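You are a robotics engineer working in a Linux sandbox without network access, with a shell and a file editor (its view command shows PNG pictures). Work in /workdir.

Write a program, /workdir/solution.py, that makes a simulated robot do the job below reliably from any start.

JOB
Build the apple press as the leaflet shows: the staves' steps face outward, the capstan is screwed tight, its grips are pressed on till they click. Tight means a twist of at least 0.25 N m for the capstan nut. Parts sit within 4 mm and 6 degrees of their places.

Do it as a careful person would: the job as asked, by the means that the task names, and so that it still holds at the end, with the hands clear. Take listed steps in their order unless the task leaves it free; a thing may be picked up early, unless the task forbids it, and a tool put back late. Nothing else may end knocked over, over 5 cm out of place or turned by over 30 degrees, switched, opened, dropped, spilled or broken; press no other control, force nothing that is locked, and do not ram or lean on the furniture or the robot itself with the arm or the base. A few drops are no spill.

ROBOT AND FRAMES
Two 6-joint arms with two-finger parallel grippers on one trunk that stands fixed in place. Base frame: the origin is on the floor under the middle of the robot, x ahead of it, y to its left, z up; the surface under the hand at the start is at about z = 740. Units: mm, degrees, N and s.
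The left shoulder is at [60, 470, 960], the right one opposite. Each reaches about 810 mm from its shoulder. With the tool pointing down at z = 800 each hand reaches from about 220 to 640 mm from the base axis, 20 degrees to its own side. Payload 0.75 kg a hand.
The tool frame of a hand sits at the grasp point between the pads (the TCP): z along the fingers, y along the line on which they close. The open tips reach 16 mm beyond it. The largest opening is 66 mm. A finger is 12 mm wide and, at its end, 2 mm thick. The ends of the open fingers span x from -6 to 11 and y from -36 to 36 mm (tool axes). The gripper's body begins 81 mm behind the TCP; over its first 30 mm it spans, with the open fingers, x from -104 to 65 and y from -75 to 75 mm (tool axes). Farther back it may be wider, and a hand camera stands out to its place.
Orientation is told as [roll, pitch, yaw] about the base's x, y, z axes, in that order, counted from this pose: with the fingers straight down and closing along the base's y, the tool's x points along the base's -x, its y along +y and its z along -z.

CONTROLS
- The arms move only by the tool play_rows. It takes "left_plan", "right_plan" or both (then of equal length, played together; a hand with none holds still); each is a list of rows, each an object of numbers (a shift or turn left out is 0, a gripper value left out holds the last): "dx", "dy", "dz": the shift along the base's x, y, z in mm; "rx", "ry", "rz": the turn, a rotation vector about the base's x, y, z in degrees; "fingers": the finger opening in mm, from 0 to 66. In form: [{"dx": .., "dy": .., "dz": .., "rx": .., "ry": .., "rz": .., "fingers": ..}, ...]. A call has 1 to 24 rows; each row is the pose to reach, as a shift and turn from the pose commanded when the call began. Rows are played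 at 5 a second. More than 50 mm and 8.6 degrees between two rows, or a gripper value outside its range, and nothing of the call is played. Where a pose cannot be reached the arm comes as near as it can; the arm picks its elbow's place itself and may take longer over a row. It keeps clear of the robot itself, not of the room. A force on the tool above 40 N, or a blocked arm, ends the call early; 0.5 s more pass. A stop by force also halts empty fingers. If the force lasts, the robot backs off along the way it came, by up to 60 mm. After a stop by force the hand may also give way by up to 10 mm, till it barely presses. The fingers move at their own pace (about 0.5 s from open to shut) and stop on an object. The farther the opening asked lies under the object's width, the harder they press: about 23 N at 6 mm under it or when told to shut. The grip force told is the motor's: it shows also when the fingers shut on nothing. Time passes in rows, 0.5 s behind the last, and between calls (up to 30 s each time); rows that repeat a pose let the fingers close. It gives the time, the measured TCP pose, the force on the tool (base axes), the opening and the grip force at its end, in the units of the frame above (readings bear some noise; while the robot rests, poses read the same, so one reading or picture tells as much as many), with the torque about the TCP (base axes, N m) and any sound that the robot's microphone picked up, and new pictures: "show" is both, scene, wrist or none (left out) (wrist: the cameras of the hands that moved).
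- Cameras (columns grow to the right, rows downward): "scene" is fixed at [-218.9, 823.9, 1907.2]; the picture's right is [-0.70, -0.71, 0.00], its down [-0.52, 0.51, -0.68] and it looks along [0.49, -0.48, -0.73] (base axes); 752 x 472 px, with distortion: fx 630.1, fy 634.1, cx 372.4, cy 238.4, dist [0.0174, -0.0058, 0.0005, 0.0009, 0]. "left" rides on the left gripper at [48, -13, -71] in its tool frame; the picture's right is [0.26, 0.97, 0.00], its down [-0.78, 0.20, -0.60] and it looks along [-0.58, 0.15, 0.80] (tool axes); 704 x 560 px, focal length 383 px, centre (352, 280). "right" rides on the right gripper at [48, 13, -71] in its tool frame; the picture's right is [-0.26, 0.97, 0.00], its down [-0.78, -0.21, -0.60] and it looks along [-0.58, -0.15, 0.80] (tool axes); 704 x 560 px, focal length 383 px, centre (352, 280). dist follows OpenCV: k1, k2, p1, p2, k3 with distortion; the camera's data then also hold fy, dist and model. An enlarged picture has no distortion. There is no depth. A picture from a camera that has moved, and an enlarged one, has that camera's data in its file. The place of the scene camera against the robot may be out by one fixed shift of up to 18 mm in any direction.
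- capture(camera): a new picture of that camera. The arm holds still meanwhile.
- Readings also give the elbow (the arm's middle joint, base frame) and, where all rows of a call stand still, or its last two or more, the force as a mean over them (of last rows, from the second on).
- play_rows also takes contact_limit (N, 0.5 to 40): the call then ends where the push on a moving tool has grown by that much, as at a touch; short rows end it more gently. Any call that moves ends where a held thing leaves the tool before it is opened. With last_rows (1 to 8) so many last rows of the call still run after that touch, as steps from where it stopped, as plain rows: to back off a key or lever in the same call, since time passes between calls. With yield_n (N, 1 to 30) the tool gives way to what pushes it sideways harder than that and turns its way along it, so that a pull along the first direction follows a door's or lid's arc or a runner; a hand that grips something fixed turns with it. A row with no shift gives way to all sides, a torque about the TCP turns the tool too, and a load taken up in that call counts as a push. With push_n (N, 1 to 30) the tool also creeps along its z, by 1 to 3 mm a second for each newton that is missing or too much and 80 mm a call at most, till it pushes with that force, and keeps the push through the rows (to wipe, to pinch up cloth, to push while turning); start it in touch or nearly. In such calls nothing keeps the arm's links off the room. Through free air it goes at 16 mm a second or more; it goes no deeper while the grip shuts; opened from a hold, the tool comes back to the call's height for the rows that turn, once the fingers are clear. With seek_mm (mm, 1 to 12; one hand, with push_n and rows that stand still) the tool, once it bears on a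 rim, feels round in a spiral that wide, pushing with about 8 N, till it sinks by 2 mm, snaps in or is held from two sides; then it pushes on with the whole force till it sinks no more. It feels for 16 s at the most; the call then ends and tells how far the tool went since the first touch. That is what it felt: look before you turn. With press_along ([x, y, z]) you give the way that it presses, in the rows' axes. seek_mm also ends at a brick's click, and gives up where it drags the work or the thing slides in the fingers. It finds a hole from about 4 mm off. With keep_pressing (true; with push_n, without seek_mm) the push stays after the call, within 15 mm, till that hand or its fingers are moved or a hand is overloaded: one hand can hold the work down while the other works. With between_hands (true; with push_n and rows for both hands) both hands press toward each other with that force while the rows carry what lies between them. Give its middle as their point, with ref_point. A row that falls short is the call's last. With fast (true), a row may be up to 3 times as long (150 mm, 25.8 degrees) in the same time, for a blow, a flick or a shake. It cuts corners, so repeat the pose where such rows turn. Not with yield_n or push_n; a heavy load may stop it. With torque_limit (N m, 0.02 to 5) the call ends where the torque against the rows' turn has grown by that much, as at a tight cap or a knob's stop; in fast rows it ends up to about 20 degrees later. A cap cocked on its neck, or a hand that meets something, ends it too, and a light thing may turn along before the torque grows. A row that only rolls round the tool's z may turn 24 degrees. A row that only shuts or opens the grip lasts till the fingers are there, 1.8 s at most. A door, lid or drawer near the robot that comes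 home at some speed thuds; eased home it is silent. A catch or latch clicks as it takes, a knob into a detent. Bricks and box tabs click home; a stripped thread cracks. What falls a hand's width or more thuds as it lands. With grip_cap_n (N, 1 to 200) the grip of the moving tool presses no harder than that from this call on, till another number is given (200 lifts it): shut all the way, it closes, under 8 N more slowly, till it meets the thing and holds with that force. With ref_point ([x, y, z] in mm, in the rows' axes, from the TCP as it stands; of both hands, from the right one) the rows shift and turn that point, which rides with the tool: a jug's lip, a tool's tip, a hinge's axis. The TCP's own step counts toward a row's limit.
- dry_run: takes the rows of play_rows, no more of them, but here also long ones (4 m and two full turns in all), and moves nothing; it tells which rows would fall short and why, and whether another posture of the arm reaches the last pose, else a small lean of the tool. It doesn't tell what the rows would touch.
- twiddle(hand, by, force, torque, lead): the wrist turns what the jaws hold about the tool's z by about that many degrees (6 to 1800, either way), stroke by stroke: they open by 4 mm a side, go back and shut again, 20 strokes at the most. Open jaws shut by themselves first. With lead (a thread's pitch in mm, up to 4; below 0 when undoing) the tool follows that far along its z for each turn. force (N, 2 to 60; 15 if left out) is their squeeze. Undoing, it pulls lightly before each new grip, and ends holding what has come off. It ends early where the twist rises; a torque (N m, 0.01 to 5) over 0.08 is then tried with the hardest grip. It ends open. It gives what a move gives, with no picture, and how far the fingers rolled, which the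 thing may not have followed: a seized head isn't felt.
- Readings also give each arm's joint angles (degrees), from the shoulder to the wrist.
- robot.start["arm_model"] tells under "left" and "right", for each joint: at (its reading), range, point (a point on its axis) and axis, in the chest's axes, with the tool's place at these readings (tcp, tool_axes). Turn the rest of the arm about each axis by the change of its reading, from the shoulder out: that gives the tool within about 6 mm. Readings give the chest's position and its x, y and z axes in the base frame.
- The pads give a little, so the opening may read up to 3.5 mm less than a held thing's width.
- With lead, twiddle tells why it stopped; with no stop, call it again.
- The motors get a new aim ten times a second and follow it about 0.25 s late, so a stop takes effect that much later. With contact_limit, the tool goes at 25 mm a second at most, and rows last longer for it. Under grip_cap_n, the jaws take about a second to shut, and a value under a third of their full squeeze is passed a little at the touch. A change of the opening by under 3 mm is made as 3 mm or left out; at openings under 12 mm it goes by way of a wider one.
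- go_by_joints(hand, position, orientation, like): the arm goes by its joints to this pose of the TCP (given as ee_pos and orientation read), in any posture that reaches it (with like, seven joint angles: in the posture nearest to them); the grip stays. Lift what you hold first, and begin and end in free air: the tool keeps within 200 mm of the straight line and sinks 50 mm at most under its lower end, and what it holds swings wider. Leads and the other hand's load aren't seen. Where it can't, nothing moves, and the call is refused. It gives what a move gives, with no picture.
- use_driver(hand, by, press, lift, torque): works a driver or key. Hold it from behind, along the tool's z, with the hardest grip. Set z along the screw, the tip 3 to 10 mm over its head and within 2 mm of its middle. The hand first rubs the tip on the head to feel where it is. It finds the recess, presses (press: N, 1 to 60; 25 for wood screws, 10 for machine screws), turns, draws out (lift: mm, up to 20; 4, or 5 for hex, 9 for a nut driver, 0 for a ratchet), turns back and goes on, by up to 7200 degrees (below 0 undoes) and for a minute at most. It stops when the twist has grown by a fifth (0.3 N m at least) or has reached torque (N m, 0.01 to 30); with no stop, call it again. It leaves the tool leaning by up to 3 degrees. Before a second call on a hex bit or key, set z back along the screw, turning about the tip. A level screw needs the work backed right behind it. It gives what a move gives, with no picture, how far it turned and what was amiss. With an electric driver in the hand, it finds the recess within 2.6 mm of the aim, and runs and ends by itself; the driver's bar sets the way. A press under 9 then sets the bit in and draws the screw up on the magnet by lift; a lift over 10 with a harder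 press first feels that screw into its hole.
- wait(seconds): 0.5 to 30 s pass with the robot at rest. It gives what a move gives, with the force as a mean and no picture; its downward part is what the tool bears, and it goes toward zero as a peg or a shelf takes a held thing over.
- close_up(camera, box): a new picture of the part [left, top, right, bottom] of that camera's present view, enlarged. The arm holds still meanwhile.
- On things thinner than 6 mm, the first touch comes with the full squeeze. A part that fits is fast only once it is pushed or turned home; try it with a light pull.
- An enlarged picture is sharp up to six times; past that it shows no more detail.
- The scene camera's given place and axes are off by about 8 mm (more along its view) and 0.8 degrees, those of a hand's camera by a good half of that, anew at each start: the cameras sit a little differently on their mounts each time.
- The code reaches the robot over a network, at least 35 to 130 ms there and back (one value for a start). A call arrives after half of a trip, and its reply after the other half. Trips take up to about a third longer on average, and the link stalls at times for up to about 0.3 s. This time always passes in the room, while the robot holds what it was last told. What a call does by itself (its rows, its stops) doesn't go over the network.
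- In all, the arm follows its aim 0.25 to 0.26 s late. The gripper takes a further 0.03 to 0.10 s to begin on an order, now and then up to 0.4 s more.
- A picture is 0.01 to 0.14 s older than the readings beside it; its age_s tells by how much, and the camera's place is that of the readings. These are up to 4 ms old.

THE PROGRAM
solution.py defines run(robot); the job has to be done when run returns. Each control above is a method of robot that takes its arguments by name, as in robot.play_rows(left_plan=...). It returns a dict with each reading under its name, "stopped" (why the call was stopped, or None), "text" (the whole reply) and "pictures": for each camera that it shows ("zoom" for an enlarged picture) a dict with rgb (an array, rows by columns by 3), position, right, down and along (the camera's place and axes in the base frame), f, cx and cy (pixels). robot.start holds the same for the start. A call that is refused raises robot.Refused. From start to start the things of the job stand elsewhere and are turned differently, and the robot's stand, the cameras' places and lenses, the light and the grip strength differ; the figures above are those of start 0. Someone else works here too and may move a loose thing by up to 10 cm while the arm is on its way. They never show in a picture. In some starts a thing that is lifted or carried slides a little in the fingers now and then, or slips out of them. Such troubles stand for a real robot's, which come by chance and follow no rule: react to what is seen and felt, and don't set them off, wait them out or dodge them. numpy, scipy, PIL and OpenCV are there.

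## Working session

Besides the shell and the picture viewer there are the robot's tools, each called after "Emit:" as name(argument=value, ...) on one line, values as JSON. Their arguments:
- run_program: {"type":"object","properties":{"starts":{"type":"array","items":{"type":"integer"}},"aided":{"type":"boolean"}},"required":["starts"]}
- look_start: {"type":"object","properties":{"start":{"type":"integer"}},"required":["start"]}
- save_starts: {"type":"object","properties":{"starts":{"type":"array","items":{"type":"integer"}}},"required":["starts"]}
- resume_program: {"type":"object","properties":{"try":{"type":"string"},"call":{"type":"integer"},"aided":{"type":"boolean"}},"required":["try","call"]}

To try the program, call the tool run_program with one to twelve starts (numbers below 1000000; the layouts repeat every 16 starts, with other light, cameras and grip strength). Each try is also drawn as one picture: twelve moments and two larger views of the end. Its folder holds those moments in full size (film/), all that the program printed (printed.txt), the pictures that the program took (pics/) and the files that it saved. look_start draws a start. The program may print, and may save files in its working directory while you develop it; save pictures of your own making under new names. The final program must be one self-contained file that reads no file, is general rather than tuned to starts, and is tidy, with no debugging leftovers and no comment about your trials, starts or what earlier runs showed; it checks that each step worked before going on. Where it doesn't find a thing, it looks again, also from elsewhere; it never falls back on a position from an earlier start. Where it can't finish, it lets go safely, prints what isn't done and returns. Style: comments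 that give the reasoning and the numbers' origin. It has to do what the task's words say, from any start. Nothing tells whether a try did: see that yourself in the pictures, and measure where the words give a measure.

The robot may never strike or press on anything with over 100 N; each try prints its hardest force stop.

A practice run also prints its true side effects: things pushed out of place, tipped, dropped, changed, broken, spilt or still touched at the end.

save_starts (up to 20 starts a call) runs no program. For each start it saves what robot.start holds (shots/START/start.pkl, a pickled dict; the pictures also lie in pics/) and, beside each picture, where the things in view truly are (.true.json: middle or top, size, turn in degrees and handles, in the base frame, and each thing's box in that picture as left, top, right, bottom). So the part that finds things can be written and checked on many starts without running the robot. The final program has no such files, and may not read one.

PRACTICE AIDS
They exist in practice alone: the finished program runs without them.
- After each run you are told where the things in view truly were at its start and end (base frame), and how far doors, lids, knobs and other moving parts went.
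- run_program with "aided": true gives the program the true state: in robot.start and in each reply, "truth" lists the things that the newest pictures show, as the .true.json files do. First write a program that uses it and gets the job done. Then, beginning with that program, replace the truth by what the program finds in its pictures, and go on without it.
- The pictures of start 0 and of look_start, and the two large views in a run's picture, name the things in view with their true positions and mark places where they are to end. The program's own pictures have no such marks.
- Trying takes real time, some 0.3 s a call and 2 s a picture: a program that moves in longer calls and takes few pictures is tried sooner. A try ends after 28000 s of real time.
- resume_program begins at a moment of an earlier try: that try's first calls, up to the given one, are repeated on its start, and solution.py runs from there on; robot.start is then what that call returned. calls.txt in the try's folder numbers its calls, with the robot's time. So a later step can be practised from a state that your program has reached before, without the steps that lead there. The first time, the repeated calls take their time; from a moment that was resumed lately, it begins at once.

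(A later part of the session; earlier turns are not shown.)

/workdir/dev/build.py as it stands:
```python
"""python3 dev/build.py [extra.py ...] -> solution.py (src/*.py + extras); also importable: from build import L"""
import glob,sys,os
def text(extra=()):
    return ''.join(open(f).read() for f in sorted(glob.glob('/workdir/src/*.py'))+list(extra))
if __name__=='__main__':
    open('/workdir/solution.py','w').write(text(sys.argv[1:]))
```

```bash
cd /workdir && cat src/55_* src/60_*
```

```text
# ---------------------------------------------------------------- moving a soft arm

OPEN = 66.0


class Stopped(Trouble):
    """The robot ended a move by itself."""


class Friction:
    """How far a joint's aim must lie beyond the place where it is to stop.

    A joint sags with its load, and sticks within a band that widens with the load. The
    figures come from slow moves up and down; each settled move refines them.
    """

    def __init__(self):
        # Per joint, in degrees: sag per N m, band, band per N m, and a rest that follows what is carried.
        self.values = np.array([[0, 0.12, 0, 0], [-0.185, 0.73, 0.062, 0], [-0.14, 0.25, 0.08, 0],
                                [0, 0.12, 0, 0], [-0.5, 0.2, 0, 0], [0, 0.15, 0, 0]]) * DEG
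        doubt = np.array([[0, 0.04, 0, 0.02], [0.02, 0.15, 0.015, 0.08], [0.04, 0.1, 0.02, 0.08],
                          [0, 0.05, 0, 0.05], [0.3, 0.06, 0, 0.05], [0, 0.05, 0, 0.05]]) * DEG
        self.covariance = doubt[:, :, None] ** 2 * np.eye(4)

    @staticmethod
    def terms(load, way):
        return np.stack([load, way, way * abs(load), np.ones_like(load)], -1)

    def lead(self, load, way):
        return dot(self.terms(load, way), self.values)

    def learn(self, load, way, lead, noise):
        for joint in np.nonzero(way)[0]:
            terms, covariance = self.terms(load, way)[joint], self.covariance[joint]
            covariance[3, 3] += (0.015 * DEG) ** 2
            variance = terms @ covariance @ terms + noise[joint] ** 2
            surprise = lead[joint] - terms @ self.values[joint]
            if surprise ** 2 < 12 * variance:
                gain = covariance @ terms / variance
                self.values[joint] += gain * surprise
                covariance -= np.outer(gain, gain) * variance


class Arm:
    """One arm, commanded in true joint angles."""

    # Readings kept well inside the joints' ranges, away from a straight elbow or wrist,
    # and from postures in which the hand comes near its own arm.
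    LOWEST = np.array([-110, -40, 33, -165, 14, -168]) * DEG
    HIGHEST = np.array([110, 69, 145, 165, 114, 168]) * DEG
    # N m per radian that a joint trails its aim, and how many N m friction leaves unsure. The
    # lag tells a push far better than the force reading does, which is 20 N out along a stretched arm.
    STIFFNESS = np.array([110, 310, 410, 50, 115, 18.0])
    UNSURE = np.array([0.4, 2.0, 1.5, 3.0, 0.4, 1.0])

    def __init__(self, robot, hand, calibration, heard):
        self.robot, self.hand, self.calibration, self.heard = robot, hand, calibration, heard
        self.geometry, self.friction = calibration.geometry[hand], Friction()
        self.reply = {key: value for key, value in robot.start.items() if key.startswith(hand)}
        self.aim = read_tool(self.reply, hand)  # the pose last commanded, from which rows count
        self.anchored = False  # whether that pose is truly known
        self.held = None  # a part, with its pose in the tool's frame

    @property
    def offsets(self):
        return self.calibration.offsets(self.hand)

    @property
    def readings(self):
        return self.geometry.joints(read_tool(self.reply, self.hand))

    @property
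    def joints(self):
        return self.readings + self.offsets

    @property
    def tool(self):
        return self.geometry.tool(self.joints)

    @property
    def gap(self):
        return self.reply[self.hand + "_finger_gap"]

    def allows(self, joints, slack=0.0):
        return ((joints - self.offsets > self.LOWEST - slack) & (joints - self.offsets < self.HIGHEST + slack)).all(-1)

    def strain(self, joints):
        """A cost that grows toward the limits; a nearly straight elbow is the least exact."""
        room = np.minimum(joints - self.offsets - self.LOWEST, self.HIGHEST - joints + self.offsets)
        return dot(np.exp(-np.maximum(room, 0) / (np.array([6, 4, 12, 10, 8, 8]) * DEG)), [1, 1, 2, 1, 1.5, 1])

    def load(self, joints):
        """Gravity's torque on each joint in N m, from rough masses in kg."""
        shoulder, elbow, wrist, palm, tool = self.geometry.links(joints)
        at = [link[..., :3, 3] for link in (shoulder, elbow, wrist, tool)]
        masses = [(1, 0.8, 0.3 * at[0] + 0.7 * at[1]), (2, 0.75, 0.38 * at[1] + 0.62 * at[2]),
                  (4, 0.75, 0.57 * at[2] + 0.43 * at[3]), (4, self.held.kind.mass if self.held else 0, at[3])]
        result = np.zeros(np.shape(joints))
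        for joint, link in ((1, shoulder), (2, elbow), (4, palm)):
            for last, mass, centre in masses:
                if last >= joint:
                    result[..., joint] += 9.81e-3 * mass * dot(np.cross(UP, centre - link[..., :3, 3]), link[..., :3, 1])
        return result

    def note(self, reply):
        self.reply.update({key: value for key, value in reply.items() if key.startswith(self.hand)})
        self.heard.update(re.findall("[a-z]+", str(reply.get("heard") or "")))

    def anchor(self):
        """Command the present pose outright, since rows count from a pose that no reading tells."""
        aim = self.geometry.tool(self.readings + self.friction.lead(self.load(self.joints), np.zeros(6)))
        angles = Rotation.from_matrix((aim @ TOOL_DOWN)[:3, :3]).as_euler("xyz", degrees=True)
        with suppress(self.robot.Refused):  # then it is tried again before the next move
            self.note(self.robot.go_by_joints(hand=self.hand, position=aim[:3, 3].tolist(), orientation=angles.tolist(),
                                              like=list(self.reply[self.hand + "_joint angles"])))
            self.aim, self.anchored = aim, True

    def play(self, path, ways, fingers=None):
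        """Play true joint angles as rows, each led by what friction asks for the way that its joints go."""
        if not self.anchored:
            self.anchor()
        aims = []
        for aim in self.geometry.tool(path - self.offsets + self.friction.lead(self.load(path), ways)):
            last = aims[-1] if aims else self.aim
            step = step_of(inverse(last) @ aim)
            pieces = int(max(norm(step[:3]) / 48, norm(step[3:]) / (8.3 * DEG))) + 1
            aims += [last @ nudge(step * k / pieces) for k in range(1, pieces + 1)]
        for first in range(0, len(aims), 24):
            rows = []
            for aim in aims[first:first + 24]:
                change = np.r_[aim[:3, 3] - self.aim[:3, 3], step_of(aim @ inverse(self.aim))[3:] / DEG]
                rows.append(dict(zip(("dx", "dy", "dz", "rx", "ry", "rz"), change.tolist())))
                if fingers is not None:
                    rows[-1]["fingers"] = float(fingers)
            reply = self.robot.play_rows(**{self.hand + "_plan": rows})
            self.note(reply)
            self.aim = aim
            if reply["stopped"] or "out of reach" in reply["text"]:
                self.aim, self.anchored = read_tool(reply, self.hand), False
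                raise Stopped(f"the {self.hand} arm was stopped: {reply['stopped'] or 'out of reach'}")

    def follow(self, path, fingers=None, free=True, hold=2):
        """Go along joint angles, one row each, and rest with the aim in the middle of the sticking band.

        An aim left at the band's edge would let the arm creep on. Only a free move teaches
        the friction model.
        """
        start = self.joints
        steps = np.diff(np.r_[[start], path], axis=0)
        ways = np.clip(steps / (0.02 * DEG), -1, 1)
        path = np.r_[[start], path, np.repeat(path[-1:], hold + 1, 0)]
        ways = np.r_[0.8 * ways[:1], ways, np.repeat(ways[-1:], hold, 0), np.zeros((1, 6))]
        lead = self.friction.lead(self.load(path[-1]), ways[-2])
        self.play(path, ways, fingers)
        if free:
            went = (self.joints - path[max(len(path) - hold - 6, 0)]) * ways[-2]
            # Each call's aim comes out some 0.35 mm and 0.15 degrees off.
            noise = np.sqrt(np.linalg.inv(self.geometry.jacobian(path[-1])) ** 2 @ np.repeat([0.35, 0.15 * DEG], 3) ** 2)
            way = np.where((went > 0.03 * DEG) & (abs(ways[-2]) == 1), ways[-2], 0)
            self.friction.learn(self.load(path[-1]), way, lead + path[-1] - self.joints, noise + 0.03 * DEG)

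    def travel(self, corners, fingers=None, speed=30.0):
        """Go through joint-space corners, easing in and out of each leg; speed is in mm a row."""
        last = self.joints
        path = [] if fingers is None or abs(fingers - self.gap) < 2 else [last] * 2
        for corner in corners:
            rows = int(1.5 * self.distance(last, corner) / speed) + 2
            path += [last + (corner - last) * (1 - np.cos(np.pi * k / rows)) / 2 for k in range(1, rows + 1)]
            last = corner
        self.follow(np.array(path), fingers)

    @staticmethod
    def distance(first, second):
        """About how far the hand's parts travel between two postures."""
        return norm((second - first) * [600, 600, 400, 260, 260, 200])

    def line(self, tool, speed):
        """Joint angles along a straight line to a tool pose, and which of them the arm can get to."""
        step = step_of(inverse(self.tool) @ tool)
        rows = int((norm(step[:3]) + 100 * norm(step[3:])) / speed) + 1
        path = self.geometry.joints(self.tool @ nudge(step * np.arange(1, rows + 1)[:, None] / rows))
        return path, np.minimum.accumulate(self.allows(path, np.array([5, 1, 5, 6, 6, 4]) * DEG))

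    def slide(self, tool, speed=8.0, free=True):
        path, possible = self.line(tool, speed)
        if not possible.all():
            raise Trouble(f"the {self.hand} arm can't reach that far")
        self.follow(path, free=free)

    def rise(self, height, speed=8.0):
        """Go straight up, as far as the arm can."""
        path, possible = self.line(shift(z=height) @ self.tool, speed)
        if possible.any():
            self.follow(path[possible], free=False)

    def settle(self, tool, point=np.zeros(3), within=0.6, tries=4):
        """Correct till a point that rides with the tool is over its place; height may be off by more."""
        def error():
            return norm((place(self.tool, point[None]) - place(tool, point[None]))[0] * [1, 1, 0.4])

        for _ in range(tries):
            if error() < within and norm(step_of(inverse(tool) @ self.tool)[3:]) < 0.6 * DEG:
                break
            self.follow(self.geometry.joints(tool)[None])
        if error() > within + 4:
            self.anchored = False
            raise Trouble(f"the {self.hand} hand stays {error():.0f} mm off its aim")

    def set_fingers(self, opening, rows=3):
        self.play(np.repeat(self.joints[None], rows, 0), np.zeros((rows, 6)), opening)

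    def levers(self, point):
        """N m on each joint for a newton along x, y and z at a point that rides with the tool."""
        jacobian = self.geometry.jacobian(self.joints)
        return (jacobian[:3] + np.cross(jacobian[3:].T, self.tool[:3, :3] @ point).T) / 1000

    def push(self, point, force):
        """Aim so far past the present posture that a point which can't move pushes with this force, and no other way."""
        aim = self.joints + force @ self.levers(point) / self.STIFFNESS
        self.play(np.repeat(aim[None], 6, 0), np.zeros((6, 6)))

    def felt(self, point, aim):
        """The force with which a point pushes, from how far the joints trail an aim."""
        levers = self.levers(point) / self.UNSURE
        return np.linalg.solve(levers @ levers.T + np.eye(3) / 30 ** 2, levers @ ((aim - self.joints) * self.STIFFNESS / self.UNSURE))


# ---------------------------------------------------------------- free space

class Relief:
    """The height of everything on the table, on a 1 mm grid, and the same grown sideways by several reaches."""

    CORNER, SIZE = np.array([150, -900]), np.array([850, 1750])
    REACHES = np.array([0, 1, 2, 3, 4, 6, 8, 11, 15, 20, 25])
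    FAR = 25.0

    def __init__(self, table, things):
        self.table = table
        top = np.zeros(self.SIZE[::-1], np.int16)  # in quarter millimetres
        faces = [place(frame, shape.faces[shape.normals @ frame[2, :3] > 0.01]) for shape, frame in things]
        for face in sorted(np.concatenate(faces), key=lambda face: face[:, 2].max()):
            corners = np.round((face[:, :2] - self.CORNER) * 16).astype(np.int32)
            cv2.fillConvexPoly(top, corners, max(int(4 * (face[:, 2].max() - table)), 0), shift=4)
        layers = []
        for reach in range(self.REACHES[-1] + 1):
            if reach in self.REACHES:
                layers.append(top)
            top = cv2.dilate(top, cv2.getStructuringElement(cv2.MORPH_RECT if reach % 2 else cv2.MORPH_CROSS, (3, 3)))
        self.layers = cv2.merge(layers).reshape(-1, len(layers))

    def cells(self, points):
        index = np.clip(points[..., :2] - self.CORNER + 0.5, 0, self.SIZE - 1).astype(np.int32)
        return index[..., 1] * self.SIZE[0] + index[..., 0]

    def height(self, points, layer=0):
        return self.table + self.layers[self.cells(points), layer] / 4

    def clearance(self, points):
        """Each point's distance from the nearest thing, up to FAR; below zero inside one."""
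        cells, level = self.cells(points), points[..., 2] - self.table
        near = level - self.layers[cells, -1] / 4 < self.FAR
        above = (level[near, None] - self.layers[cells[near]] / 4).astype(np.float32)
        beside = np.hypot(np.maximum(above[:, 1:], 0), (self.REACHES[:-1] + 0.5).astype(np.float32)).min(1)
        result = np.full(level.shape, self.FAR)
        result[near] = np.minimum(np.minimum(above[:, 0], beside), self.FAR)
        return result

    def shows(self, eyes, points):
        """Whether the line from each point to its eye runs free."""
        heading = unit(eyes - points)[..., None, :]
        along = points[..., None, :] + heading * np.r_[8:60:5, 60:200:9][:, None]
        return (along[..., 2] > self.height(along)).all(-1)


class Around:
    """The room round a part, which a height map would fill in under it."""

    def __init__(self, relief, part):
        self.relief, self.part = relief, part

    def clearance(self, points):
        local, shape = place(inverse(self.part.frame), points), self.part.kind.shape
        near, result = norm(local - shape.middle) < shape.radius + 8, self.relief.clearance(points)
        result[near] = np.minimum(result[near], self.part.kind.skin.query(local[near], distance_upper_bound=8)[0] - 2)
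        return result


class Body:
    """Points on an arm and what it carries, to try against a relief."""

    def __init__(self, arm):
        self.arm = arm
        self.fingers = np.concatenate([finger.surface(5.0)[0] + [0, side * 1e-3, 0] for finger, side in zip(FINGERS, (1, -1))])
        self.palm = palm_shape(arm.hand).surface(11.0)[0]
        self.forearm = box(-28, 28, -32, 32, -200, 25).surface(22.0)[0]

    def room(self, relief, joints, gap):
        """At each posture, the fingers' clearance and that of the rest. The farther from the fingertips, the more room is kept."""
        gap = np.broadcast_to(gap, len(joints))
        if len(joints) > 300:  # in portions, to spare memory
            return np.hstack([self.room(relief, joints[k:k + 300], gap[k:k + 300]) for k in range(0, len(joints), 300)])
        _, _, wrist, _, tool = self.arm.geometry.links(joints)
        fingers = self.fingers + np.sign(self.fingers[:, 1:2]) * [0, 0.5, 0] * gap[:, None, None]
        near, far = ((relief.clearance(place(tool, points)) - 0.03 * np.maximum(-points[..., 2], 0)).min(-1)
                     for points in (fingers, self.palm))
        return near, np.minimum(far, relief.clearance(place(wrist, self.forearm)).min(-1) - 8)

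    def clearance(self, relief, joints, gap, cargo=np.zeros((0, 3))):
        """The least clearance at each posture, with points that the hand carries.

        The lowest 30 mm over the table count as taken, since a part may have been moved there unseen.
        """
        points = place(self.arm.geometry.tool(joints), np.r_[cargo, [TIP]])
        return np.min([*self.room(relief, joints, gap), relief.clearance(points).min(-1),
                       points[..., 2].min(-1) - relief.table - 30], 0)

    def route(self, relief, goal, gap, cargo):
        """Corners of a free way in joint space. While none is found, the search gets finer and then the margin smaller."""
        for margin, count in ((16, 60), (16, 200), (8, 200)):
            if corners := self.road(relief, np.array([self.arm.joints, goal]), gap, cargo, margin, count):
                return corners
        raise Trouble(f"the {self.arm.hand} arm finds no free way")

    def road(self, relief, ends, gap, cargo, margin, count):
        """The shortest way between two postures on a random road map, whose legs are tried only when used."""
        arm = self.arm
        stems = arm.geometry.joints(shift(z=np.arange(0, 221, 20))[:, None] @ arm.geometry.tool(ends))
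        stems = np.where(arm.allows(stems)[..., None], stems, ends)
        tight = np.maximum.accumulate(self.clearance(relief, stems.reshape(-1, 6), gap, cargo).reshape(-1, 2)).ravel() - 1.5

        def free(first, second):
            path = first + (second - first) * np.linspace(0, 1, int(arm.distance(first, second) / 12) + 3)[:, None]
            # Near an end that is itself in a tight place, and straight above it, the margin starts from what there is.
            needed = tight + 0.2 * np.maximum(arm.distance(path[:, None], stems.reshape(-1, 6)) - 10, 0)
            return (self.clearance(relief, path, gap, cargo) >= np.minimum(needed.min(1), margin)).all()

        if free(*ends):
            return [ends[1]]
        nodes = ends[0] + (ends[1] - ends[0]) * RANDOM.uniform(-0.1, 1.1, (count, 1)).clip(0, 1)
        # Most of the detours lift the hand and draw it in.
        nodes += RANDOM.normal([0, -12, 3, 0, -4, 0], [6, 9, 12, 9, 12, 9], (count, 6)) * RANDOM.uniform(0.3, 3.5, (count, 1)) * DEG
        nodes = np.r_[stems[1::2].reshape(-1, 6), nodes[self.clearance(relief, nodes, gap, cargo) > margin]]
        nodes = np.r_[ends, nodes[arm.allows(nodes)]]
        cost, tried = arm.distance(nodes[:, None], nodes) + 60, set()
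        cost[0, 1] = np.inf
        for _ in range(400):
            before = dijkstra(cost, indices=0, return_predecessors=True)[1]
            chain = [1]
            while chain[0] > 0:
                chain.insert(0, before[chain[0]])
            if chain[0] < 0:
                break
            for leg in zip(chain, chain[1:]):
                if leg not in tried and not free(*nodes[list(leg)]):
                    cost[leg] = np.inf
                    break
                tried.add(leg)
            else:
                return list(nodes[chain[1:]])
        return None


def finger_occluders(tool, gap):
    """The fingers, a little nearer to the camera and to each other than they are, so that their edges are hidden too."""
    return [(finger, tool @ shift(0.6, side * (gap / 2 - 0.7), 0.7)) for finger, side in zip(FINGERS, (1, -1))] + [
        (finger, tool @ shift(0.6, side * (gap / 2 + 0.7), 0.7)) for finger, side in zip(FINGERS, (1, -1))]


def vantage_points(arm, targets, distances, elevations, count=4000):
    """Random reachable postures whose camera has one of the targets in the part of its picture above the fingers."""
    targets = np.atleast_2d(targets)
    targets = targets[RANDOM.integers(len(targets), size=count)]
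    bearing, roll = RANDOM.uniform(-np.pi, np.pi, (2, count))
    looking = (pose(position=targets) @ turn(2, bearing) @ turn(1, (90 + RANDOM.uniform(*elevations, count)) * DEG)
               @ turn(2, roll) @ shift(z=-RANDOM.uniform(*distances, count)))
    cameras = looking @ turn(1, RANDOM.normal(0, 4, count) * DEG) @ turn(0, -RANDOM.uniform(12, 22, count) * DEG)
    joints = arm.geometry.joints(cameras @ inverse(arm.calibration.mount(arm.hand)))
    return joints[arm.allows(joints)]


def in_view(arm, joints, points, relief=None):
    """Per posture and point, whether the camera would show it past the open fingers."""
    mount, tools = arm.calibration.mount(arm.hand), arm.geometry.tool(joints)
    in_tool = place(inverse(tools), points)
    local = place(inverse(mount), in_tool)
    # The picture spans 0.92 and 0.73 of the distance to either side; a margin is left for the arm's errors.
    seen = (abs(local[..., 0]) < 0.85 * local[..., 2]) & (abs(local[..., 1]) < 0.67 * local[..., 2])
    for finger, frame in finger_occluders(np.eye(4), OPEN - 6)[:2]:
        seen[seen] = ~finger.hides(mount[:3, 3] - frame[:3, 3], in_tool[seen] - frame[:3, 3])
    if relief:
        posture, point = np.nonzero(seen)
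        seen[seen] = relief.shows((tools @ mount)[posture, :3, 3], points[point])
    return seen
```

```bash
cd /workdir && ls runs/038_start43/*.pkl runs/038_start44/*.pkl | grep ck_ | tail -60 | tr '\n' ' '; tail -c 2500 runs/038_start43/printed.txt | grep -v '^ *$' | tail; cat > dev/r.py <<'E'
RESUME='/workdir/runs/038_start43/ck_0859.pkl'
def FIX(c):
    c.centred=False
    return c
E
python3 dev/build.py dev/hook.py dev/trace.py dev/r.py
```

```text
runs/038_start43/ck_0068.pkl runs/038_start43/ck_0108.pkl runs/038_start43/ck_0132.pkl runs/038_start43/ck_0154.pkl runs/038_start43/ck_0166.pkl runs/038_start43/ck_0167.pkl runs/038_start43/ck_0183.pkl runs/038_start43/ck_0217.pkl runs/038_start43/ck_0238.pkl runs/038_start43/ck_0258.pkl runs/038_start43/ck_0283.pkl runs/038_start43/ck_0304.pkl runs/038_start43/ck_0326.pkl runs/038_start43/ck_0353.pkl runs/038_start43/ck_0377.pkl runs/038_start43/ck_0399.pkl runs/038_start43/ck_0461.pkl runs/038_start43/ck_0480.pkl runs/038_start43/ck_0501.pkl runs/038_start43/ck_0529.pkl runs/038_start43/ck_0549.pkl runs/038_start43/ck_0552.pkl runs/038_start43/ck_0610.pkl runs/038_start43/ck_0733.pkl runs/038_start43/ck_0777.pkl runs/038_start43/ck_0789.pkl runs/038_start43/ck_0835.pkl runs/038_start43/ck_0844.pkl runs/038_start43/ck_0859.pkl runs/038_start44/ck_0060.pkl runs/038_start44/ck_0088.pkl runs/038_start44/ck_0114.pkl runs/038_start44/ck_0135.pkl runs/038_start44/ck_0156.pkl runs/038_start44/ck_0180.pkl runs/038_start44/ck_0209.pkl runs/038_start44/ck_0256.pkl runs/038_start44/ck_0282.pkl runs/038_start44/ck_0303.pkl runs/038_start44/ck_0328.pkl runs/038_start44/ck_0347.pkl runs/038_start44/ck_0370.pkl runs/038_start44/ck_0390.pkl runs/038_start44/ck_0417.pkl runs/038_start44/ck_0432.pkl runs/038_start44/ck_0443.pkl runs/038_start44/ck_0447.pkl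 runs/038_start44/ck_0476.pkl runs/038_start44/ck_0580.pkl runs/038_start44/ck_0670.pkl runs/038_start44/ck_0682.pkl runs/038_start44/ck_0707.pkl runs/038_start44/ck_0717.pkl runs/038_start44/ck_0729.pkl 0. -20.] [4.9, -3.4, 15.3] [525.8 139.  954.6] set()
  #843 play_rows None ['heard: snap']
     push [ -0.  -0. -26.] [7.5, -5.1, 18.5] [524.6 140.4 953.9] {'snap'}
checkpoint 844 
== #844 t=2214 cpu=143 try the nut with the grips on (1)
     push [0. 0. 0.] [-11.1, -9.0, -6.5] [442.8  49.3 926.9] {'snap'}
    #857 wind True
checkpoint 859 
The press is built.
END left 0 calls 862 cpu 144 MB 568
```

Emit:
resume_program(try="038_start43", call=859, aided=true)

```text
start 43: the program ran to its end; ended at 2320 s after 35 calls; force stops 0; side effects: none; picture: runs/039_start43/film.png
truly, at the start (base frame, mm): strainer plate middle [352.0, -260.0, 747.0], turned 155.0 degrees; pressing board middle [723.0, -356.0, 754.0], turned 15.0 degrees; spacer block middle [317.0, 140.0, 753.0], turned -127.0 degrees; spacer block middle [358.0, -7.0, 753.0], turned -91.0 degrees; thrust collar middle [638.0, 48.0, 744.0], turned -61.0 degrees; stave middle [296.0, 390.0, 798.0], turned -90.0 degrees; stave middle [296.0, 310.0, 798.0], turned -90.0 degrees; stave middle [342.0, 390.0, 798.0], turned -90.0 degrees; stave middle [342.0, 310.0, 798.0], turned -90.0 degrees; stave middle [388.0, 390.0, 798.0], turned -90.0 degrees; stave middle [388.0, 310.0, 798.0], turned -90.0 degrees; stave middle [434.0, 390.0, 798.0], turned -90.0 degrees; stave middle [434.0, 310.0, 798.0], turned -90.0 degrees; basket hoop middle [691.0, 357.0, 748.0], turned -126.0 degrees; capstan nut middle [562.0, -90.0, 757.0], turned 166.0 degrees; capstan grip middle [485.0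, -346.0, 753.0], turned 138.0 degrees
truly, at the end (base frame, mm): strainer plate middle [485.0, 99.0, 799.0], turned 47.0 degrees; pressing board middle [485.0, 99.0, 820.0], turned -154.0 degrees; spacer block middle [484.0, 101.0, 873.0], turned -172.0 degrees; spacer block middle [485.0, 100.0, 847.0], turned -136.0 degrees; thrust collar middle [485.0, 101.0, 890.0], turned -56.0 degrees; stave middle [439.0, 53.0, 844.0], turned -45.0 degrees; stave middle [419.0, 100.0, 844.0], turned -90.0 degrees; stave middle [485.0, 35.0, 845.0], turned 0.0 degrees; stave middle [531.0, 53.0, 844.0], turned 45.0 degrees; stave middle [438.0, 147.0, 845.0], turned -135.0 degrees; stave middle [485.0, 166.0, 844.0], turned -180.0 degrees; stave middle [532.0, 147.0, 844.0], turned 135.0 degrees; stave middle [551.0, 100.0, 844.0], turned 90.0 degrees; basket hoop middle [485.0, 100.0, 889.0], turned -180.0 degrees; capstan nut middle [485.0, 100.0, 912.0], turned 37.0 degrees; capstan grip middle [437.0, 64.0, 934.0], turned -178.0 degrees
aw -44.9 [0.1 0.1]
     fit refit basket hoop 0.94/69 [-0.3  1.4 -0.1] [ 0.   0.1 -0.1]
     refit True [ 0.3 -0.3 88.3] yaw -44.9 [0.2 0.1]
     fit sight_base base 0.55/153 [-0.2 -0.  -0. ] [-0.  0.  0.]
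     fit refit basket hoop 0.71/351 [-0.2 -0.1  0.4] [-0.1  0.1 -0. ]
     refit True [ 0.2 -0.4 88.7] yaw -44.9 [0.3 0.1]
checkpoint 892 
The press is built.
                                                                                                                                                                                                                                                                                                                                                                                                                                                                                                                                                                                                                                                                                                                                                                                                                                                                                                                                                                                                                                                                                                                                                                                                                                                                                                                                                                                                                                                                                                                                                                                                                                                                                                                                                                                                                                                                                                                                                                                                                                                                                                                                                                                    
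END left 0 calls 894 cpu 6 MB 323
```

```bash
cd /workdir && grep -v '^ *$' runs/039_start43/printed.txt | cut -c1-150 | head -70
```

```text
== #859 t=0 cpu=2 centre the basket (1)
     fit sight_base base 0.68/127 [ 0.1 -0.4  0.1] [ 0. -0. -0.]
     fit refit basket hoop 0.67/347 [ 3.1 -7.3 -0.3] [ 0.3  0.3 -0. ]
     refit True [ 3.2 -7.3 88.7] yaw -45.0 [ 0.3 -0.3]
     fit refit basket hoop 0.95/83 [-0.4  0.8  0. ] [-0.3 -0.1  0. ]
     refit True [ 2.8 -6.6 88.7] yaw -45.0 [0.3 0. ]
     fit refit basket hoop 0.94/78 [-0.  0. -0.] [-0. -0.  0.]
     refit True [ 2.8 -6.5 88.7] yaw -45.0 [0.2 0. ]
     fit refit basket hoop 0.96/75 [ 0.1  0.  -0.1] [ 0.1  0.  -0. ]
     refit True [ 2.9 -6.5 88.6] yaw -45.0 [ 0.2 -0. ]
     fit refit basket hoop 0.95/75 [ 0.  -0.2 -0.1] [0. 0. 0.]
     refit True [ 2.9 -6.7 88.6] yaw -45.0 [ 0.3 -0. ]
     fit refit basket hoop 0.94/66 [-0.1  0.1 -0. ] [-0.1 -0.  -0. ]
     refit True [ 2.8 -6.5 88.5] yaw -45.0 [0.2 0. ]
     fit refit basket hoop 0.94/63 [ 0.1  0.  -0.1] [0.  0.  0.1]
     refit True [ 2.9 -6.5 88.4] yaw -44.9 [ 0.3 -0. ]
     fit refit basket hoop 0.93/62 [-0.5  0.8 -0. ] [-0.1 -0.1 -0. ]
     refit True [ 2.4 -5.7 88.4] yaw -45.0 [0.2 0.1]
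     fit refit basket hoop 0.96/58 [-0.8  2.3 -0. ] [-0.1 -0.1 -0. ]
     refit True [ 1.6 -3.4 88.4] yaw -45.0 [0.1 0.1]
     fit refit basket hoop 0.95/56 [ 0.1  0.2 -0. ] [0.1 0.  0.1]
     refit True [ 1.7 -3.2 88.4] yaw -44.9 [0.1 0.1]
     fit refit basket hoop 0.95/55 [-1.   1.4 -0. ] [-0.  -0.   0.1]
     refit True [ 0.7 -1.7 88.4] yaw -44.9 [0.1 0.1]
     fit refit basket hoop 0.94/69 [-0.3  1.4 -0.1] [ 0.   0.1 -0.1]
     refit True [ 0.3 -0.3 88.3] yaw -44.9 [0.2 0.1]
     fit sight_base base 0.55/153 [-0.2 -0.  -0. ] [-0.  0.  0.]
     fit refit basket hoop 0.71/351 [-0.2 -0.1  0.4] [-0.1  0.1 -0. ]
     refit True [ 0.2 -0.4 88.7] yaw -44.9 [0.3 0.1]
checkpoint 892 
The press is built.
END left 0 calls 894 cpu 6 MB 323
```

```bash
cd /workdir && : > dev/r.py && python3 dev/build.py dev/hook.py dev/trace.py dev/r.py && df -h /workdir | tail -1 && du -sh runs
```

```text
/dev/vda        252G  4.1G   78G   6% /
2.4G	runs
```

Emit:
run_program(starts=[48,51,53,56,57,59,60,63], aided=true)

```text
start 48: the program ran to its end; ended at 1709 s after 670 calls; force stops 0; side effects: none; picture: runs/040_start48/film.png
truly, at the start (base frame, mm): strainer plate middle [299.0, 220.0, 747.0], turned 135.0 degrees; pressing board middle [392.0, -161.0, 754.0], turned -76.0 degrees; spacer block middle [314.0, 22.0, 753.0], turned 87.0 degrees; spacer block middle [560.0, -266.0, 753.0], turned 31.0 degrees; thrust collar middle [512.0, -105.0, 744.0], turned 137.0 degrees; stave middle [296.0, 440.0, 798.0], turned -90.0 degrees; stave middle [296.0, 360.0, 798.0], turned -90.0 degrees; stave middle [342.0, 440.0, 798.0], turned -90.0 degrees; stave middle [342.0, 360.0, 798.0], turned -90.0 degrees; stave middle [388.0, 440.0, 798.0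], turned -90.0 degrees; stave middle [388.0, 360.0, 798.0], turned -90.0 degrees; stave middle [434.0, 440.0, 798.0], turned -90.0 degrees; stave middle [434.0, 360.0, 798.0], turned -90.0 degrees; basket hoop middle [533.0, 467.0, 748.0], turned -173.0 degrees; capstan nut middle [591.0, 20.0, 757.0], turned -89.0 degrees; capstan grip middle [379.0, -309.0, 753.0], turned 144.0 degrees
truly, at the end (base frame, mm): pressing board middle [485.0, 150.0, 820.0], turned -123.0 degrees; spacer block middle [485.0, 149.0, 847.0], turned 23.0 degrees; spacer block middle [485.0, 149.0, 873.0], turned -84.0 degrees; thrust collar middle [485.0, 149.0, 890.0], turned 113.0 degrees; stave middle [485.0, 84.0, 844.0], turned 0.0 degrees; stave middle [439.0, 103.0, 844.0], turned -45.0 degrees; stave middle [419.0, 150.0, 844.0], turned -90.0 degrees; stave middle [532.0, 103.0, 844.0], turned 45.0 degrees; stave middle [486.0, 215.0, 844.0], turned -180.0 degrees; stave middle [439.0, 196.0, 844.0], turned -135.0 degrees; stave middle [532.0, 197.0, 844.0], turned 135.0 degrees; stave middle [551.0, 150.0, 845.0], turned 90.0 degrees; basket hoop middle [485.0, 151.0, 889.0], turned -135.0 degrees; capstan nut middle [485.0, 150.0, 912.0], turned -98.0 degrees; capstan grip middle [477.0, 90.0, 934.0], turned -158.0 degrees; capstan grip middle [493.0, 209.0, 934.0], turned 62.0 degrees
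ush [0. 0. 0.] [1.5, -0.6, -1.0] [468.8 202.4 926.4] {'snap'}
    #664 wind True
checkpoint 666 
== #666 t=1696 cpu=81 centre the basket (1)
     fit sight_base base 0.39/168 [ 0.3  0.1 -0.1] [-0.  0. -0.]
     fit refit basket hoop 0.76/332 [ 0.3  0.9 -0.1] [-0.1  0.2  0. ]
     refit True [ 0.2  0.9 88.9] yaw 45.0 [0.2 0.1]
checkpoint 668 
The press is built.
                                                                                                                                                                                                                                                                                                                                                                                                                                                                                                                                                                                                                                                                                                                                                                                                                                                                                                                                                                                                                                                                                                                                                                                                                                                                                                                                                                                                                                                                                                                                                                                                                                                                                                                                                                                                                                                                                                                                                                                                                                                                                                                    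                                                                
END left 0 calls 670 cpu 82 MB 417

start 51: the program ran to its end; ended at 1554 s after 635 calls; force stops 0; side effects: none; picture: runs/040_start51/film.png
truly, at the start (base frame, mm): strainer plate middle [347.0, -44.0, 747.0], turned -94.0 degrees; pressing board middle [507.0, -55.0, 754.0], turned 114.0 degrees; spacer block middle [304.0, 179.0, 753.0], turned -30.0 degrees; spacer block middle [542.0, -262.0, 753.0], turned 38.0 degrees; thrust collar middle [362.0, 58.0, 744.0], turned 89.0 degrees; stave middle [296.0, 440.0, 798.0], turned -90.0 degrees; stave middle [296.0, 360.0, 798.0], turned -90.0 degrees; stave middle [342.0, 440.0, 798.0], turned -90.0 degrees; stave middle [342.0, 360.0, 798.0], turned -90.0 degrees; stave middle [388.0, 440.0, 798.0], turned -90.0 degrees; stave middle [388.0, 360.0, 798.0], turned -90.0 degrees; stave middle [434.0, 440.0, 798.0], turned -90.0 degrees; stave middle [434.0, 360.0, 798.0], turned -90.0 degrees; basket hoop middle [564.0, 416.0, 748.0], turned 41.0 degrees; capstan nut middle [346.0, -256.0, 757.0], turned -95.0 degrees; capstan grip middle [469.0, -173.0, 753.0], turned 153.0 degrees
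truly, at the end (base frame, mm): strainer plate middle [485.0, 151.0, 799.0], turned -80.0 degrees; pressing board middle [486.0, 150.0, 820.0], turned 56.0 degrees; spacer block middle [485.0, 149.0, 847.0], turned 120.0 degrees; spacer block middle [485.0, 150.0, 873.0], turned -96.0 degrees; thrust collar middle [485.0, 150.0, 890.0], turned 59.0 degrees; stave middle [485.0, 84.0, 845.0], turned 1.0 degrees; stave middle [439.0, 103.0, 845.0], turned -45.0 degrees; stave middle [419.0, 150.0, 844.0], turned -90.0 degrees; stave middle [531.0, 103.0, 844.0], turned 45.0 degrees; stave middle [485.0, 215.0, 844.0], turned 180.0 degrees; stave middle [439.0, 196.0, 844.0], turned -135.0 degrees; stave middle [532.0, 196.0, 844.0], turned 135.0 degrees; stave middle [551.0, 150.0, 844.0], turned 90.0 degrees; basket hoop middle [485.0, 151.0, 889.0], turned -45.0 degrees; capstan nut middle [485.0, 150.0, 912.0], turned 154.0 degrees; capstan grip middle [431.0, 176.0, 934.0], turned -146.0 degrees
[0. 0. 0.] [-0.1, -0.7, -1.1] [422.4 160.  923.5] {'snap'}
    #629 wind True
checkpoint 631 
== #631 t=1542 cpu=70 centre the basket (1)
     fit sight_base base 0.51/200 [ 0.  -0.2 -0. ] [ 0. -0. -0.]
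     fit refit basket hoop 0.68/378 [-0.1  0.8 -0.6] [ 0.4 -0.1  0. ]
     refit True [-0.1  0.8 88.4] yaw -45.0 [-0.1 -0.4]
checkpoint 633 
The press is built.
                                                                                                                                                                                                                                                                                                                                                                                                                                                                                                                                                                                                                                                                                                                                                                                                                                                                                                                                                                                                                                                                                                                                                                                                                                                                                                                                                                                                                                                                                                                                                                                                                                                                                                                                                                                                                                                                                                                                                                                                                                                                                                                                                                                    
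END left 0 calls 635 cpu 71 MB 415

start 53: the program ran to its end; ended at 2435 s after 964 calls; force stops 0; side effects: none; picture: runs/040_start53/film.png
truly, at the start (base frame, mm): strainer plate middle [387.0, -92.0, 747.0], turned -38.0 degrees; pressing board middle [434.0, -498.0, 754.0], turned 104.0 degrees; spacer block middle [606.0, -115.0, 753.0], turned -42.0 degrees; spacer block middle [359.0, -337.0, 753.0], turned -129.0 degrees; thrust collar middle [569.0, -496.0, 744.0], turned -15.0 degrees; stave middle [346.0, 290.0, 798.0], turned -90.0 degrees; stave middle [346.0, 210.0, 798.0], turned -90.0 degrees; stave middle [392.0, 290.0, 798.0], turned -90.0 degrees; stave middle [392.0, 210.0, 798.0], turned -90.0 degrees; stave middle [438.0, 290.0, 798.0], turned -90.0 degrees; stave middle [438.0, 210.0, 798.0], turned -90.0 degrees; stave middle [484.0, 290.0, 798.0], turned -90.0 degrees; stave middle [484.0, 210.0, 798.0], turned -90.0 degrees; basket hoop middle [682.0, 227.0, 748.0], turned -17.0 degrees; capstan nut middle [560.0, -270.0, 757.0], turned 18.0 degrees; capstan grip middle [355.0, -218.0, 753.0], turned 46.0 degrees
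truly, at the end (base frame, mm): strainer plate middle [534.0, 0.0, 799.0], turned 37.0 degrees; pressing board middle [535.0, 0.0, 820.0], turned -133.0 degrees; spacer block middle [535.0, 1.0, 873.0], turned -102.0 degrees; spacer block middle [535.0, 0.0, 847.0], turned 81.0 degrees; thrust collar middle [534.0, 0.0, 890.0], turned -30.0 degrees; stave middle [488.0, -46.0, 844.0], turned -45.0 degrees; stave middle [535.0, 66.0, 845.0], turned -180.0 degrees; stave middle [489.0, 47.0, 844.0], turned -135.0 degrees; stave middle [535.0, -65.0, 845.0], turned 0.0 degrees; stave middle [581.0, 47.0, 845.0], turned 135.0 degrees; stave middle [581.0, -47.0, 845.0], turned 45.0 degrees; stave middle [601.0, 0.0, 845.0], turned 90.0 degrees; stave middle [469.0, 0.0, 844.0], turned -90.0 degrees; basket hoop middle [534.0, 1.0, 889.0], turned -45.0 degrees; capstan nut middle [535.0, 0.0, 912.0], turned 51.0 degrees; capstan grip middle [573.0, 47.0, 934.0], turned 118.0 degrees
h [0. 0. 0.] [8.1, -9.0, 0.0] [563.   60.9 923.5] {'snap'}
    #958 wind True
checkpoint 960 
== #960 t=2423 cpu=137 centre the basket (1)
     fit sight_base base 0.65/112 [-0.1  0.1 -0.1] [-0. -0. -0.]
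     fit refit basket hoop 0.65/382 [-0.8  1.2 -0.4] [-0.  -0.1  0.1]
     refit True [-0.8  1.2 88.6] yaw 0.1 [-0.1  0. ]
checkpoint 962 
The press is built.
                                                                                                                                                                                                                                                                                                                                                                                                                                                                                                                                                                                                                                                                                                                                                                                                                                                                                                                                                                                                                                                                                                                                                                                                                                                                                                                                                                                                                                                                                                                                                                                                                                                                                                                                                                                                                                                                                                                                                                                                                                                                                                                                                                                    
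END left 0 calls 964 cpu 138 MB 615

start 56: the program ran to its end; ended at 1962 s after 763 calls; force stops 0; side effects: none; picture: runs/040_start56/film.png
truly, at the start (base frame, mm): strainer plate middle [374.0, -238.0, 747.0], turned 117.0 degrees; pressing board middle [405.0, -445.0, 754.0], turned -90.0 degrees; spacer block middle [565.0, -256.0, 753.0], turned -136.0 degrees; spacer block middle [315.0, -415.0, 753.0], turned 178.0 degrees; thrust collar middle [601.0, -467.0, 744.0], turned -158.0 degrees; stave middle [346.0, 190.0, 798.0], turned -90.0 degrees; stave middle [346.0, 110.0, 798.0], turned -90.0 degrees; stave middle [392.0, 190.0, 798.0], turned -90.0 degrees; stave middle [392.0, 110.0, 798.0], turned -90.0 degrees; stave middle [438.0, 190.0, 798.0], turned -90.0 degrees; stave middle [438.0, 110.0, 798.0], turned -90.0 degrees; stave middle [484.0, 190.0, 798.0], turned -90.0 degrees; stave middle [484.0, 110.0, 798.0], turned -90.0 degrees; basket hoop middle [606.0, 271.0, 748.0], turned 8.0 degrees; capstan nut middle [652.0, -575.0, 757.0], turned -41.0 degrees; capstan grip middle [641.0, -168.0, 753.0], turned 164.0 degrees
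truly, at the end (base frame, mm): pressing board middle [534.0, -101.0, 820.0], turned -179.0 degrees; spacer block middle [535.0, -101.0, 873.0], turned -165.0 degrees; spacer block middle [534.0, -100.0, 847.0], turned 0.0 degrees; thrust collar middle [535.0, -101.0, 890.0], turned -82.0 degrees; stave middle [582.0, -53.0, 845.0], turned 135.0 degrees; stave middle [601.0, -100.0, 844.0], turned 90.0 degrees; stave middle [535.0, -166.0, 844.0], turned 0.0 degrees; stave middle [535.0, -34.0, 844.0], turned -180.0 degrees; stave middle [582.0, -147.0, 844.0], turned 46.0 degrees; stave middle [488.0, -54.0, 844.0], turned -135.0 degrees; stave middle [488.0, -147.0, 845.0], turned -45.0 degrees; stave middle [470.0, -100.0, 845.0], turned -90.0 degrees; basket hoop middle [535.0, -101.0, 889.0], turned 0.0 degrees; capstan nut middle [535.0, -100.0, 912.0], turned 6.0 degrees; capstan grip middle [595.0, -94.0, 934.0], turned -139.0 degrees; capstan grip middle [475.0, -106.0, 934.0], turned -98.0 degrees
sh [0. 0. 0.] [-1.0, 0.2, -1.0] [ 488.5 -110.   925.5] {'snap'}
    #757 wind True
checkpoint 759 
== #759 t=1950 cpu=97 centre the basket (1)
     fit sight_base base 0.60/95 [ 0.1 -0.4 -0.2] [ 0. -0.  0.]
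     fit refit basket hoop 0.69/398 [ 0.2 -0.8 -0.4] [-0.2  0.1  0. ]
     refit True [ 0.2 -0.8 88.6] yaw 0.0 [0.1 0.2]
checkpoint 761 
The press is built.
                                                                                                                                                                                                                                                                                                                                                                                                                                                                                                                                                                                                                                                                                                                                                                                                                                                                                                                                                                                                                                                                                                                                                                                                                                                                                                                                                                                                                                                                                                                                                                                                                                                                                                                                                                                                                                                                                                                                                                                                                                                                                                                                                                                    
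END left 0 calls 763 cpu 98 MB 491

start 57: the program ran to its end; ended at 2334 s after 920 calls; force stops 0; side effects: none; picture: runs/040_start57/film.png
truly, at the start (base frame, mm): strainer plate middle [455.0, 15.0, 747.0], turned -7.0 degrees; pressing board middle [439.0, -134.0, 754.0], turned -88.0 degrees; spacer block middle [392.0, 142.0, 753.0], turned 124.0 degrees; spacer block middle [640.0, -328.0, 753.0], turned 13.0 degrees; thrust collar middle [334.0, -171.0, 744.0], turned 130.0 degrees; stave middle [346.0, 490.0, 798.0], turned -90.0 degrees; stave middle [346.0, 410.0, 798.0], turned -90.0 degrees; stave middle [392.0, 490.0, 798.0], turned -90.0 degrees; stave middle [392.0, 410.0, 798.0], turned -90.0 degrees; stave middle [438.0, 490.0, 798.0], turned -90.0 degrees; stave middle [438.0, 410.0, 798.0], turned -90.0 degrees; stave middle [484.0, 490.0, 798.0], turned -90.0 degrees; stave middle [484.0, 410.0, 798.0], turned -90.0 degrees; basket hoop middle [692.0, 503.0, 748.0], turned -8.0 degrees; capstan nut middle [670.0, 83.0, 757.0], turned 86.0 degrees; capstan grip middle [654.0, -214.0, 753.0], turned -35.0 degrees
truly, at the end (base frame, mm): strainer plate middle [535.0, 201.0, 799.0], turned -97.0 degrees; pressing board middle [535.0, 200.0, 820.0], turned 22.0 degrees; spacer block middle [535.0, 201.0, 847.0], turned 47.0 degrees; spacer block middle [534.0, 200.0, 873.0], turned 88.0 degrees; thrust collar middle [534.0, 201.0, 890.0], turned 113.0 degrees; stave middle [488.0, 153.0, 844.0], turned -45.0 degrees; stave middle [469.0, 200.0, 844.0], turned -90.0 degrees; stave middle [488.0, 247.0, 844.0], turned -135.0 degrees; stave middle [582.0, 154.0, 844.0], turned 45.0 degrees; stave middle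 [535.0, 266.0, 845.0], turned -180.0 degrees; stave middle [601.0, 200.0, 844.0], turned 89.0 degrees; stave middle [535.0, 134.0, 844.0], turned -1.0 degrees; stave middle [581.0, 247.0, 844.0], turned 135.0 degrees; basket hoop middle [535.0, 201.0, 889.0], turned -46.0 degrees; capstan nut middle [535.0, 200.0, 912.0], turned -58.0 degrees; capstan grip middle [503.0, 251.0, 934.0], turned 123.0 degrees
[0. 0. 0.] [-5.1, 4.1, -3.4] [491.1 235.3 926.8] {'snap'}
    #914 wind True
checkpoint 916 
== #916 t=2322 cpu=133 centre the basket (1)
     fit sight_base base 0.53/180 [ 0.1 -0.   0.1] [-0.  0. -0.]
     fit refit basket hoop 0.71/335 [-0.3  0.8 -0.2] [ 0.1 -0.1 -1.3]
     refit True [-0.3  0.8 88.8] yaw 43.7 [-0.1 -0.1]
checkpoint 918 
The press is built.
                                                                                                                                                                                                                                                                                                                                                                                                                                                                                                                                                                                                                                                                                                                                                                                                                                                                                                                                                                                                                                                                                                                                                                                                                                                                                                                                                                                                                                                                                                                                                                                                                                                                                          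                                                                                                                                                                                                                                                                                                                                                                                                                                                                                          
END left 0 calls 920 cpu 134 MB 532

start 59: the program ran to its end; ended at 1759 s after 679 calls; force stops 0; side effects: none; picture: runs/040_start59/film.png
truly, at the start (base frame, mm): strainer plate middle [352.0, -260.0, 747.0], turned 155.0 degrees; pressing board middle [723.0, -356.0, 754.0], turned 15.0 degrees; spacer block middle [317.0, 140.0, 753.0], turned -127.0 degrees; spacer block middle [358.0, -7.0, 753.0], turned -91.0 degrees; thrust collar middle [638.0, 48.0, 744.0], turned -61.0 degrees; stave middle [296.0, 390.0, 798.0], turned -90.0 degrees; stave middle [296.0, 310.0, 798.0], turned -90.0 degrees; stave middle [342.0, 390.0, 798.0], turned -90.0 degrees; stave middle [342.0, 310.0, 798.0], turned -90.0 degrees; stave middle [388.0, 390.0, 798.0], turned -90.0 degrees; stave middle [388.0, 310.0, 798.0], turned -90.0 degrees; stave middle [434.0, 390.0, 798.0], turned -90.0 degrees; stave middle [434.0, 310.0, 798.0], turned -90.0 degrees; basket hoop middle [691.0, 357.0, 748.0], turned -126.0 degrees; capstan nut middle [562.0, -90.0, 757.0], turned 166.0 degrees; capstan grip middle [485.0, -346.0, 753.0], turned 138.0 degrees
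truly, at the end (base frame, mm): strainer plate middle [485.0, 99.0, 799.0], turned 63.0 degrees; pressing board middle [485.0, 100.0, 820.0], turned 42.0 degrees; spacer block middle [486.0, 100.0, 873.0], turned -173.0 degrees; spacer block middle [485.0, 101.0, 847.0], turned -136.0 degrees; thrust collar middle [485.0, 100.0, 890.0], turned -50.0 degrees; stave middle [439.0, 53.0, 844.0], turned -45.0 degrees; stave middle [419.0, 100.0, 844.0], turned -90.0 degrees; stave middle [485.0, 34.0, 845.0], turned 0.0 degrees; stave middle [532.0, 53.0, 845.0], turned 45.0 degrees; stave middle [439.0, 146.0, 845.0], turned -135.0 degrees; stave middle [551.0, 100.0, 844.0], turned 90.0 degrees; stave middle [486.0, 166.0, 844.0], turned -180.0 degrees; stave middle [532.0, 147.0, 844.0], turned 135.0 degrees; basket hoop middle [485.0, 100.0, 889.0], turned -180.0 degrees; capstan nut middle [485.0, 100.0, 912.0], turned -147.0 degrees; capstan grip middle [435.0, 67.0, 934.0], turned -159.0 degrees
[0. 0. 0.] [-6.2, -6.5, -2.9] [442.3  52.5 929.9] {'snap'}
    #672 wind True
checkpoint 674 
== #674 t=1739 cpu=92 centre the basket (1)
     fit sight_base base 0.64/166 [-0.  -0.3  0.1] [ 0. -0. -0.]
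     fit refit basket hoop 0.68/387 [ 0.2 -0.3 -0. ] [ 0.1 -0.  -0.1]
     refit True [ 0.2 -0.3 89. ] yaw -45.1 [-0.  -0.1]
checkpoint 678 
The press is built.
                                                                                                                                                                                                                                                                                                                                                                                                                                                                                                                                                                                                                                                                                                                                                                                                                                                                                                                                                                                                                                                                                                                                                                                                                                                                                                                                                                                                                                                                                                                                                                                                                                                                                                                                                                                                                                                                                                                                                                                                                                                                                                                                                                                    
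END left 0 calls 679 cpu 93 MB 504

start 60: the program ran to its end; ended at 1916 s after 732 calls; force stops 1, the hardest at 40 N; side effects: none; picture: runs/040_start60/film.png
truly, at the start (base frame, mm): strainer plate middle [382.0, -19.0, 747.0], turned -15.0 degrees; pressing board middle [373.0, -376.0, 754.0], turned -60.0 degrees; spacer block middle [668.0, 207.0, 753.0], turned 93.0 degrees; spacer block middle [576.0, -347.0, 753.0], turned 86.0 degrees; thrust collar middle [604.0, -433.0, 744.0], turned -25.0 degrees; stave middle [346.0, 340.0, 798.0], turned -90.0 degrees; stave middle [346.0, 260.0, 798.0], turned -90.0 degrees; stave middle [392.0, 340.0, 798.0], turned -90.0 degrees; stave middle [392.0, 260.0, 798.0], turned -90.0 degrees; stave middle [438.0, 340.0, 798.0], turned -90.0 degrees; stave middle [438.0, 260.0, 798.0], turned -90.0 degrees; stave middle [484.0, 340.0, 798.0], turned -90.0 degrees; stave middle [484.0, 260.0, 798.0], turned -90.0 degrees; basket hoop middle [606.0, 409.0, 748.0], turned 126.0 degrees; capstan nut middle [594.0, -219.0, 757.0], turned 109.0 degrees; capstan grip middle [489.0, -238.0, 753.0], turned 106.0 degrees
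truly, at the end (base frame, mm): strainer plate middle [535.0, 51.0, 799.0], turned -91.0 degrees; pressing board middle [535.0, 49.0, 820.0], turned -166.0 degrees; spacer block middle [535.0, 49.0, 847.0], turned 153.0 degrees; spacer block middle [536.0, 50.0, 873.0], turned 16.0 degrees; thrust collar middle [535.0, 49.0, 890.0], turned -54.0 degrees; stave middle [489.0, 3.0, 844.0], turned -45.0 degrees; stave middle [472.0, 49.0, 845.0], turned -90.0 degrees; stave middle [601.0, 50.0, 845.0], turned 90.0 degrees; stave middle [488.0, 96.0, 844.0], turned -135.0 degrees; stave middle [535.0, 115.0, 844.0], turned 180.0 degrees; stave middle [535.0, -16.0, 845.0], turned 0.0 degrees; stave middle [581.0, 96.0, 845.0], turned 135.0 degrees; stave middle [581.0, 3.0, 845.0], turned 45.0 degrees; basket hoop middle [534.0, 51.0, 889.0], turned 135.0 degrees; capstan nut middle [535.0, 50.0, 912.0], turned 19.0 degrees; capstan grip middle [478.0, 31.0, 934.0], turned -101.0 degrees
sh [0. 0. 0.] [10.9, 9.3, 2.0] [485.7  21.8 924.4] {'snap'}
    #724 wind True
checkpoint 726 
== #726 t=1895 cpu=95 centre the basket (1)
     fit sight_base base 0.63/150 [-0.  -0.3  0.1] [-0.  0.  0.]
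     fit refit basket hoop 0.75/376 [-0.4  0.3 -0.2] [-0.2 -0.2 -0. ]
     refit True [-0.4  0.3 88.8] yaw 45.0 [-0.1  0.2]
checkpoint 731 
The press is built.
                                                                                                                                                                                                                                                                                                                                                                                                                                                                                                                                                                                                                                                                                                                                                                                                                                                                                                                                                                                                                                                                                                                                                                                                                                                                                                                                                                                                                                                                                                                                                                                                                                                                                                                                                                                                                                                                                                                                                                                                                                                                                                                                                                                    
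END left 0 calls 732 cpu 95 MB 476

start 63: the program ran to its end; ended at 5356 s after 1582 calls; force stops 0; side effects: cider strainer on the floor; picture: runs/040_start63/film.png
truly, at the start (base frame, mm): strainer plate middle [387.0, 144.0, 747.0], turned -79.0 degrees; pressing board middle [396.0, -118.0, 754.0], turned -69.0 degrees; spacer block middle [543.0, -65.0, 753.0], turned -133.0 degrees; spacer block middle [434.0, -360.0, 753.0], turned -155.0 degrees; thrust collar middle [644.0, -51.0, 744.0], turned 81.0 degrees; stave middle [346.0, 390.0, 798.0], turned -90.0 degrees; stave middle [346.0, 310.0, 798.0], turned -90.0 degrees; stave middle [392.0, 390.0, 798.0], turned -90.0 degrees; stave middle [392.0, 310.0, 798.0], turned -90.0 degrees; stave middle [438.0, 390.0, 798.0], turned -90.0 degrees; stave middle [438.0, 310.0, 798.0], turned -90.0 degrees; stave middle [484.0, 390.0, 798.0], turned -90.0 degrees; stave middle [484.0, 310.0, 798.0], turned -90.0 degrees; basket hoop middle [660.0, 455.0, 748.0], turned 94.0 degrees; capstan nut middle [584.0, -325.0, 757.0], turned 117.0 degrees; capstan grip middle [441.0, -236.0, 753.0], turned 122.0 degrees
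truly, at the end (base frame, mm): 
ve in a slot; stand a stave in a slot; stand a stave in a slot; stand a stave in a slot; stand a stave in a slot; stand a stave in a slot; stand a stave in a slot; put the hoop on the staves; put the capstan nut on the spindle; screw the capstan nut tight; put a grip on the capstan; put a grip on the capstan; try the nut with the grips on; centre the basket.
                                                                                                                                                                                                                                                                                                                                                                                                                                                                                                                                                                                                                                                                                                                                                                                                                                                                                                                                                                                                                                                                                                                                                                                                                                                                                                                                                                                                                                                                                                                                                                                                                                                                                                                                                                                                                                                                                                                                                                                                                                                                                  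                                                                                                  
END left 20 calls 1582 cpu 669 MB 640
```

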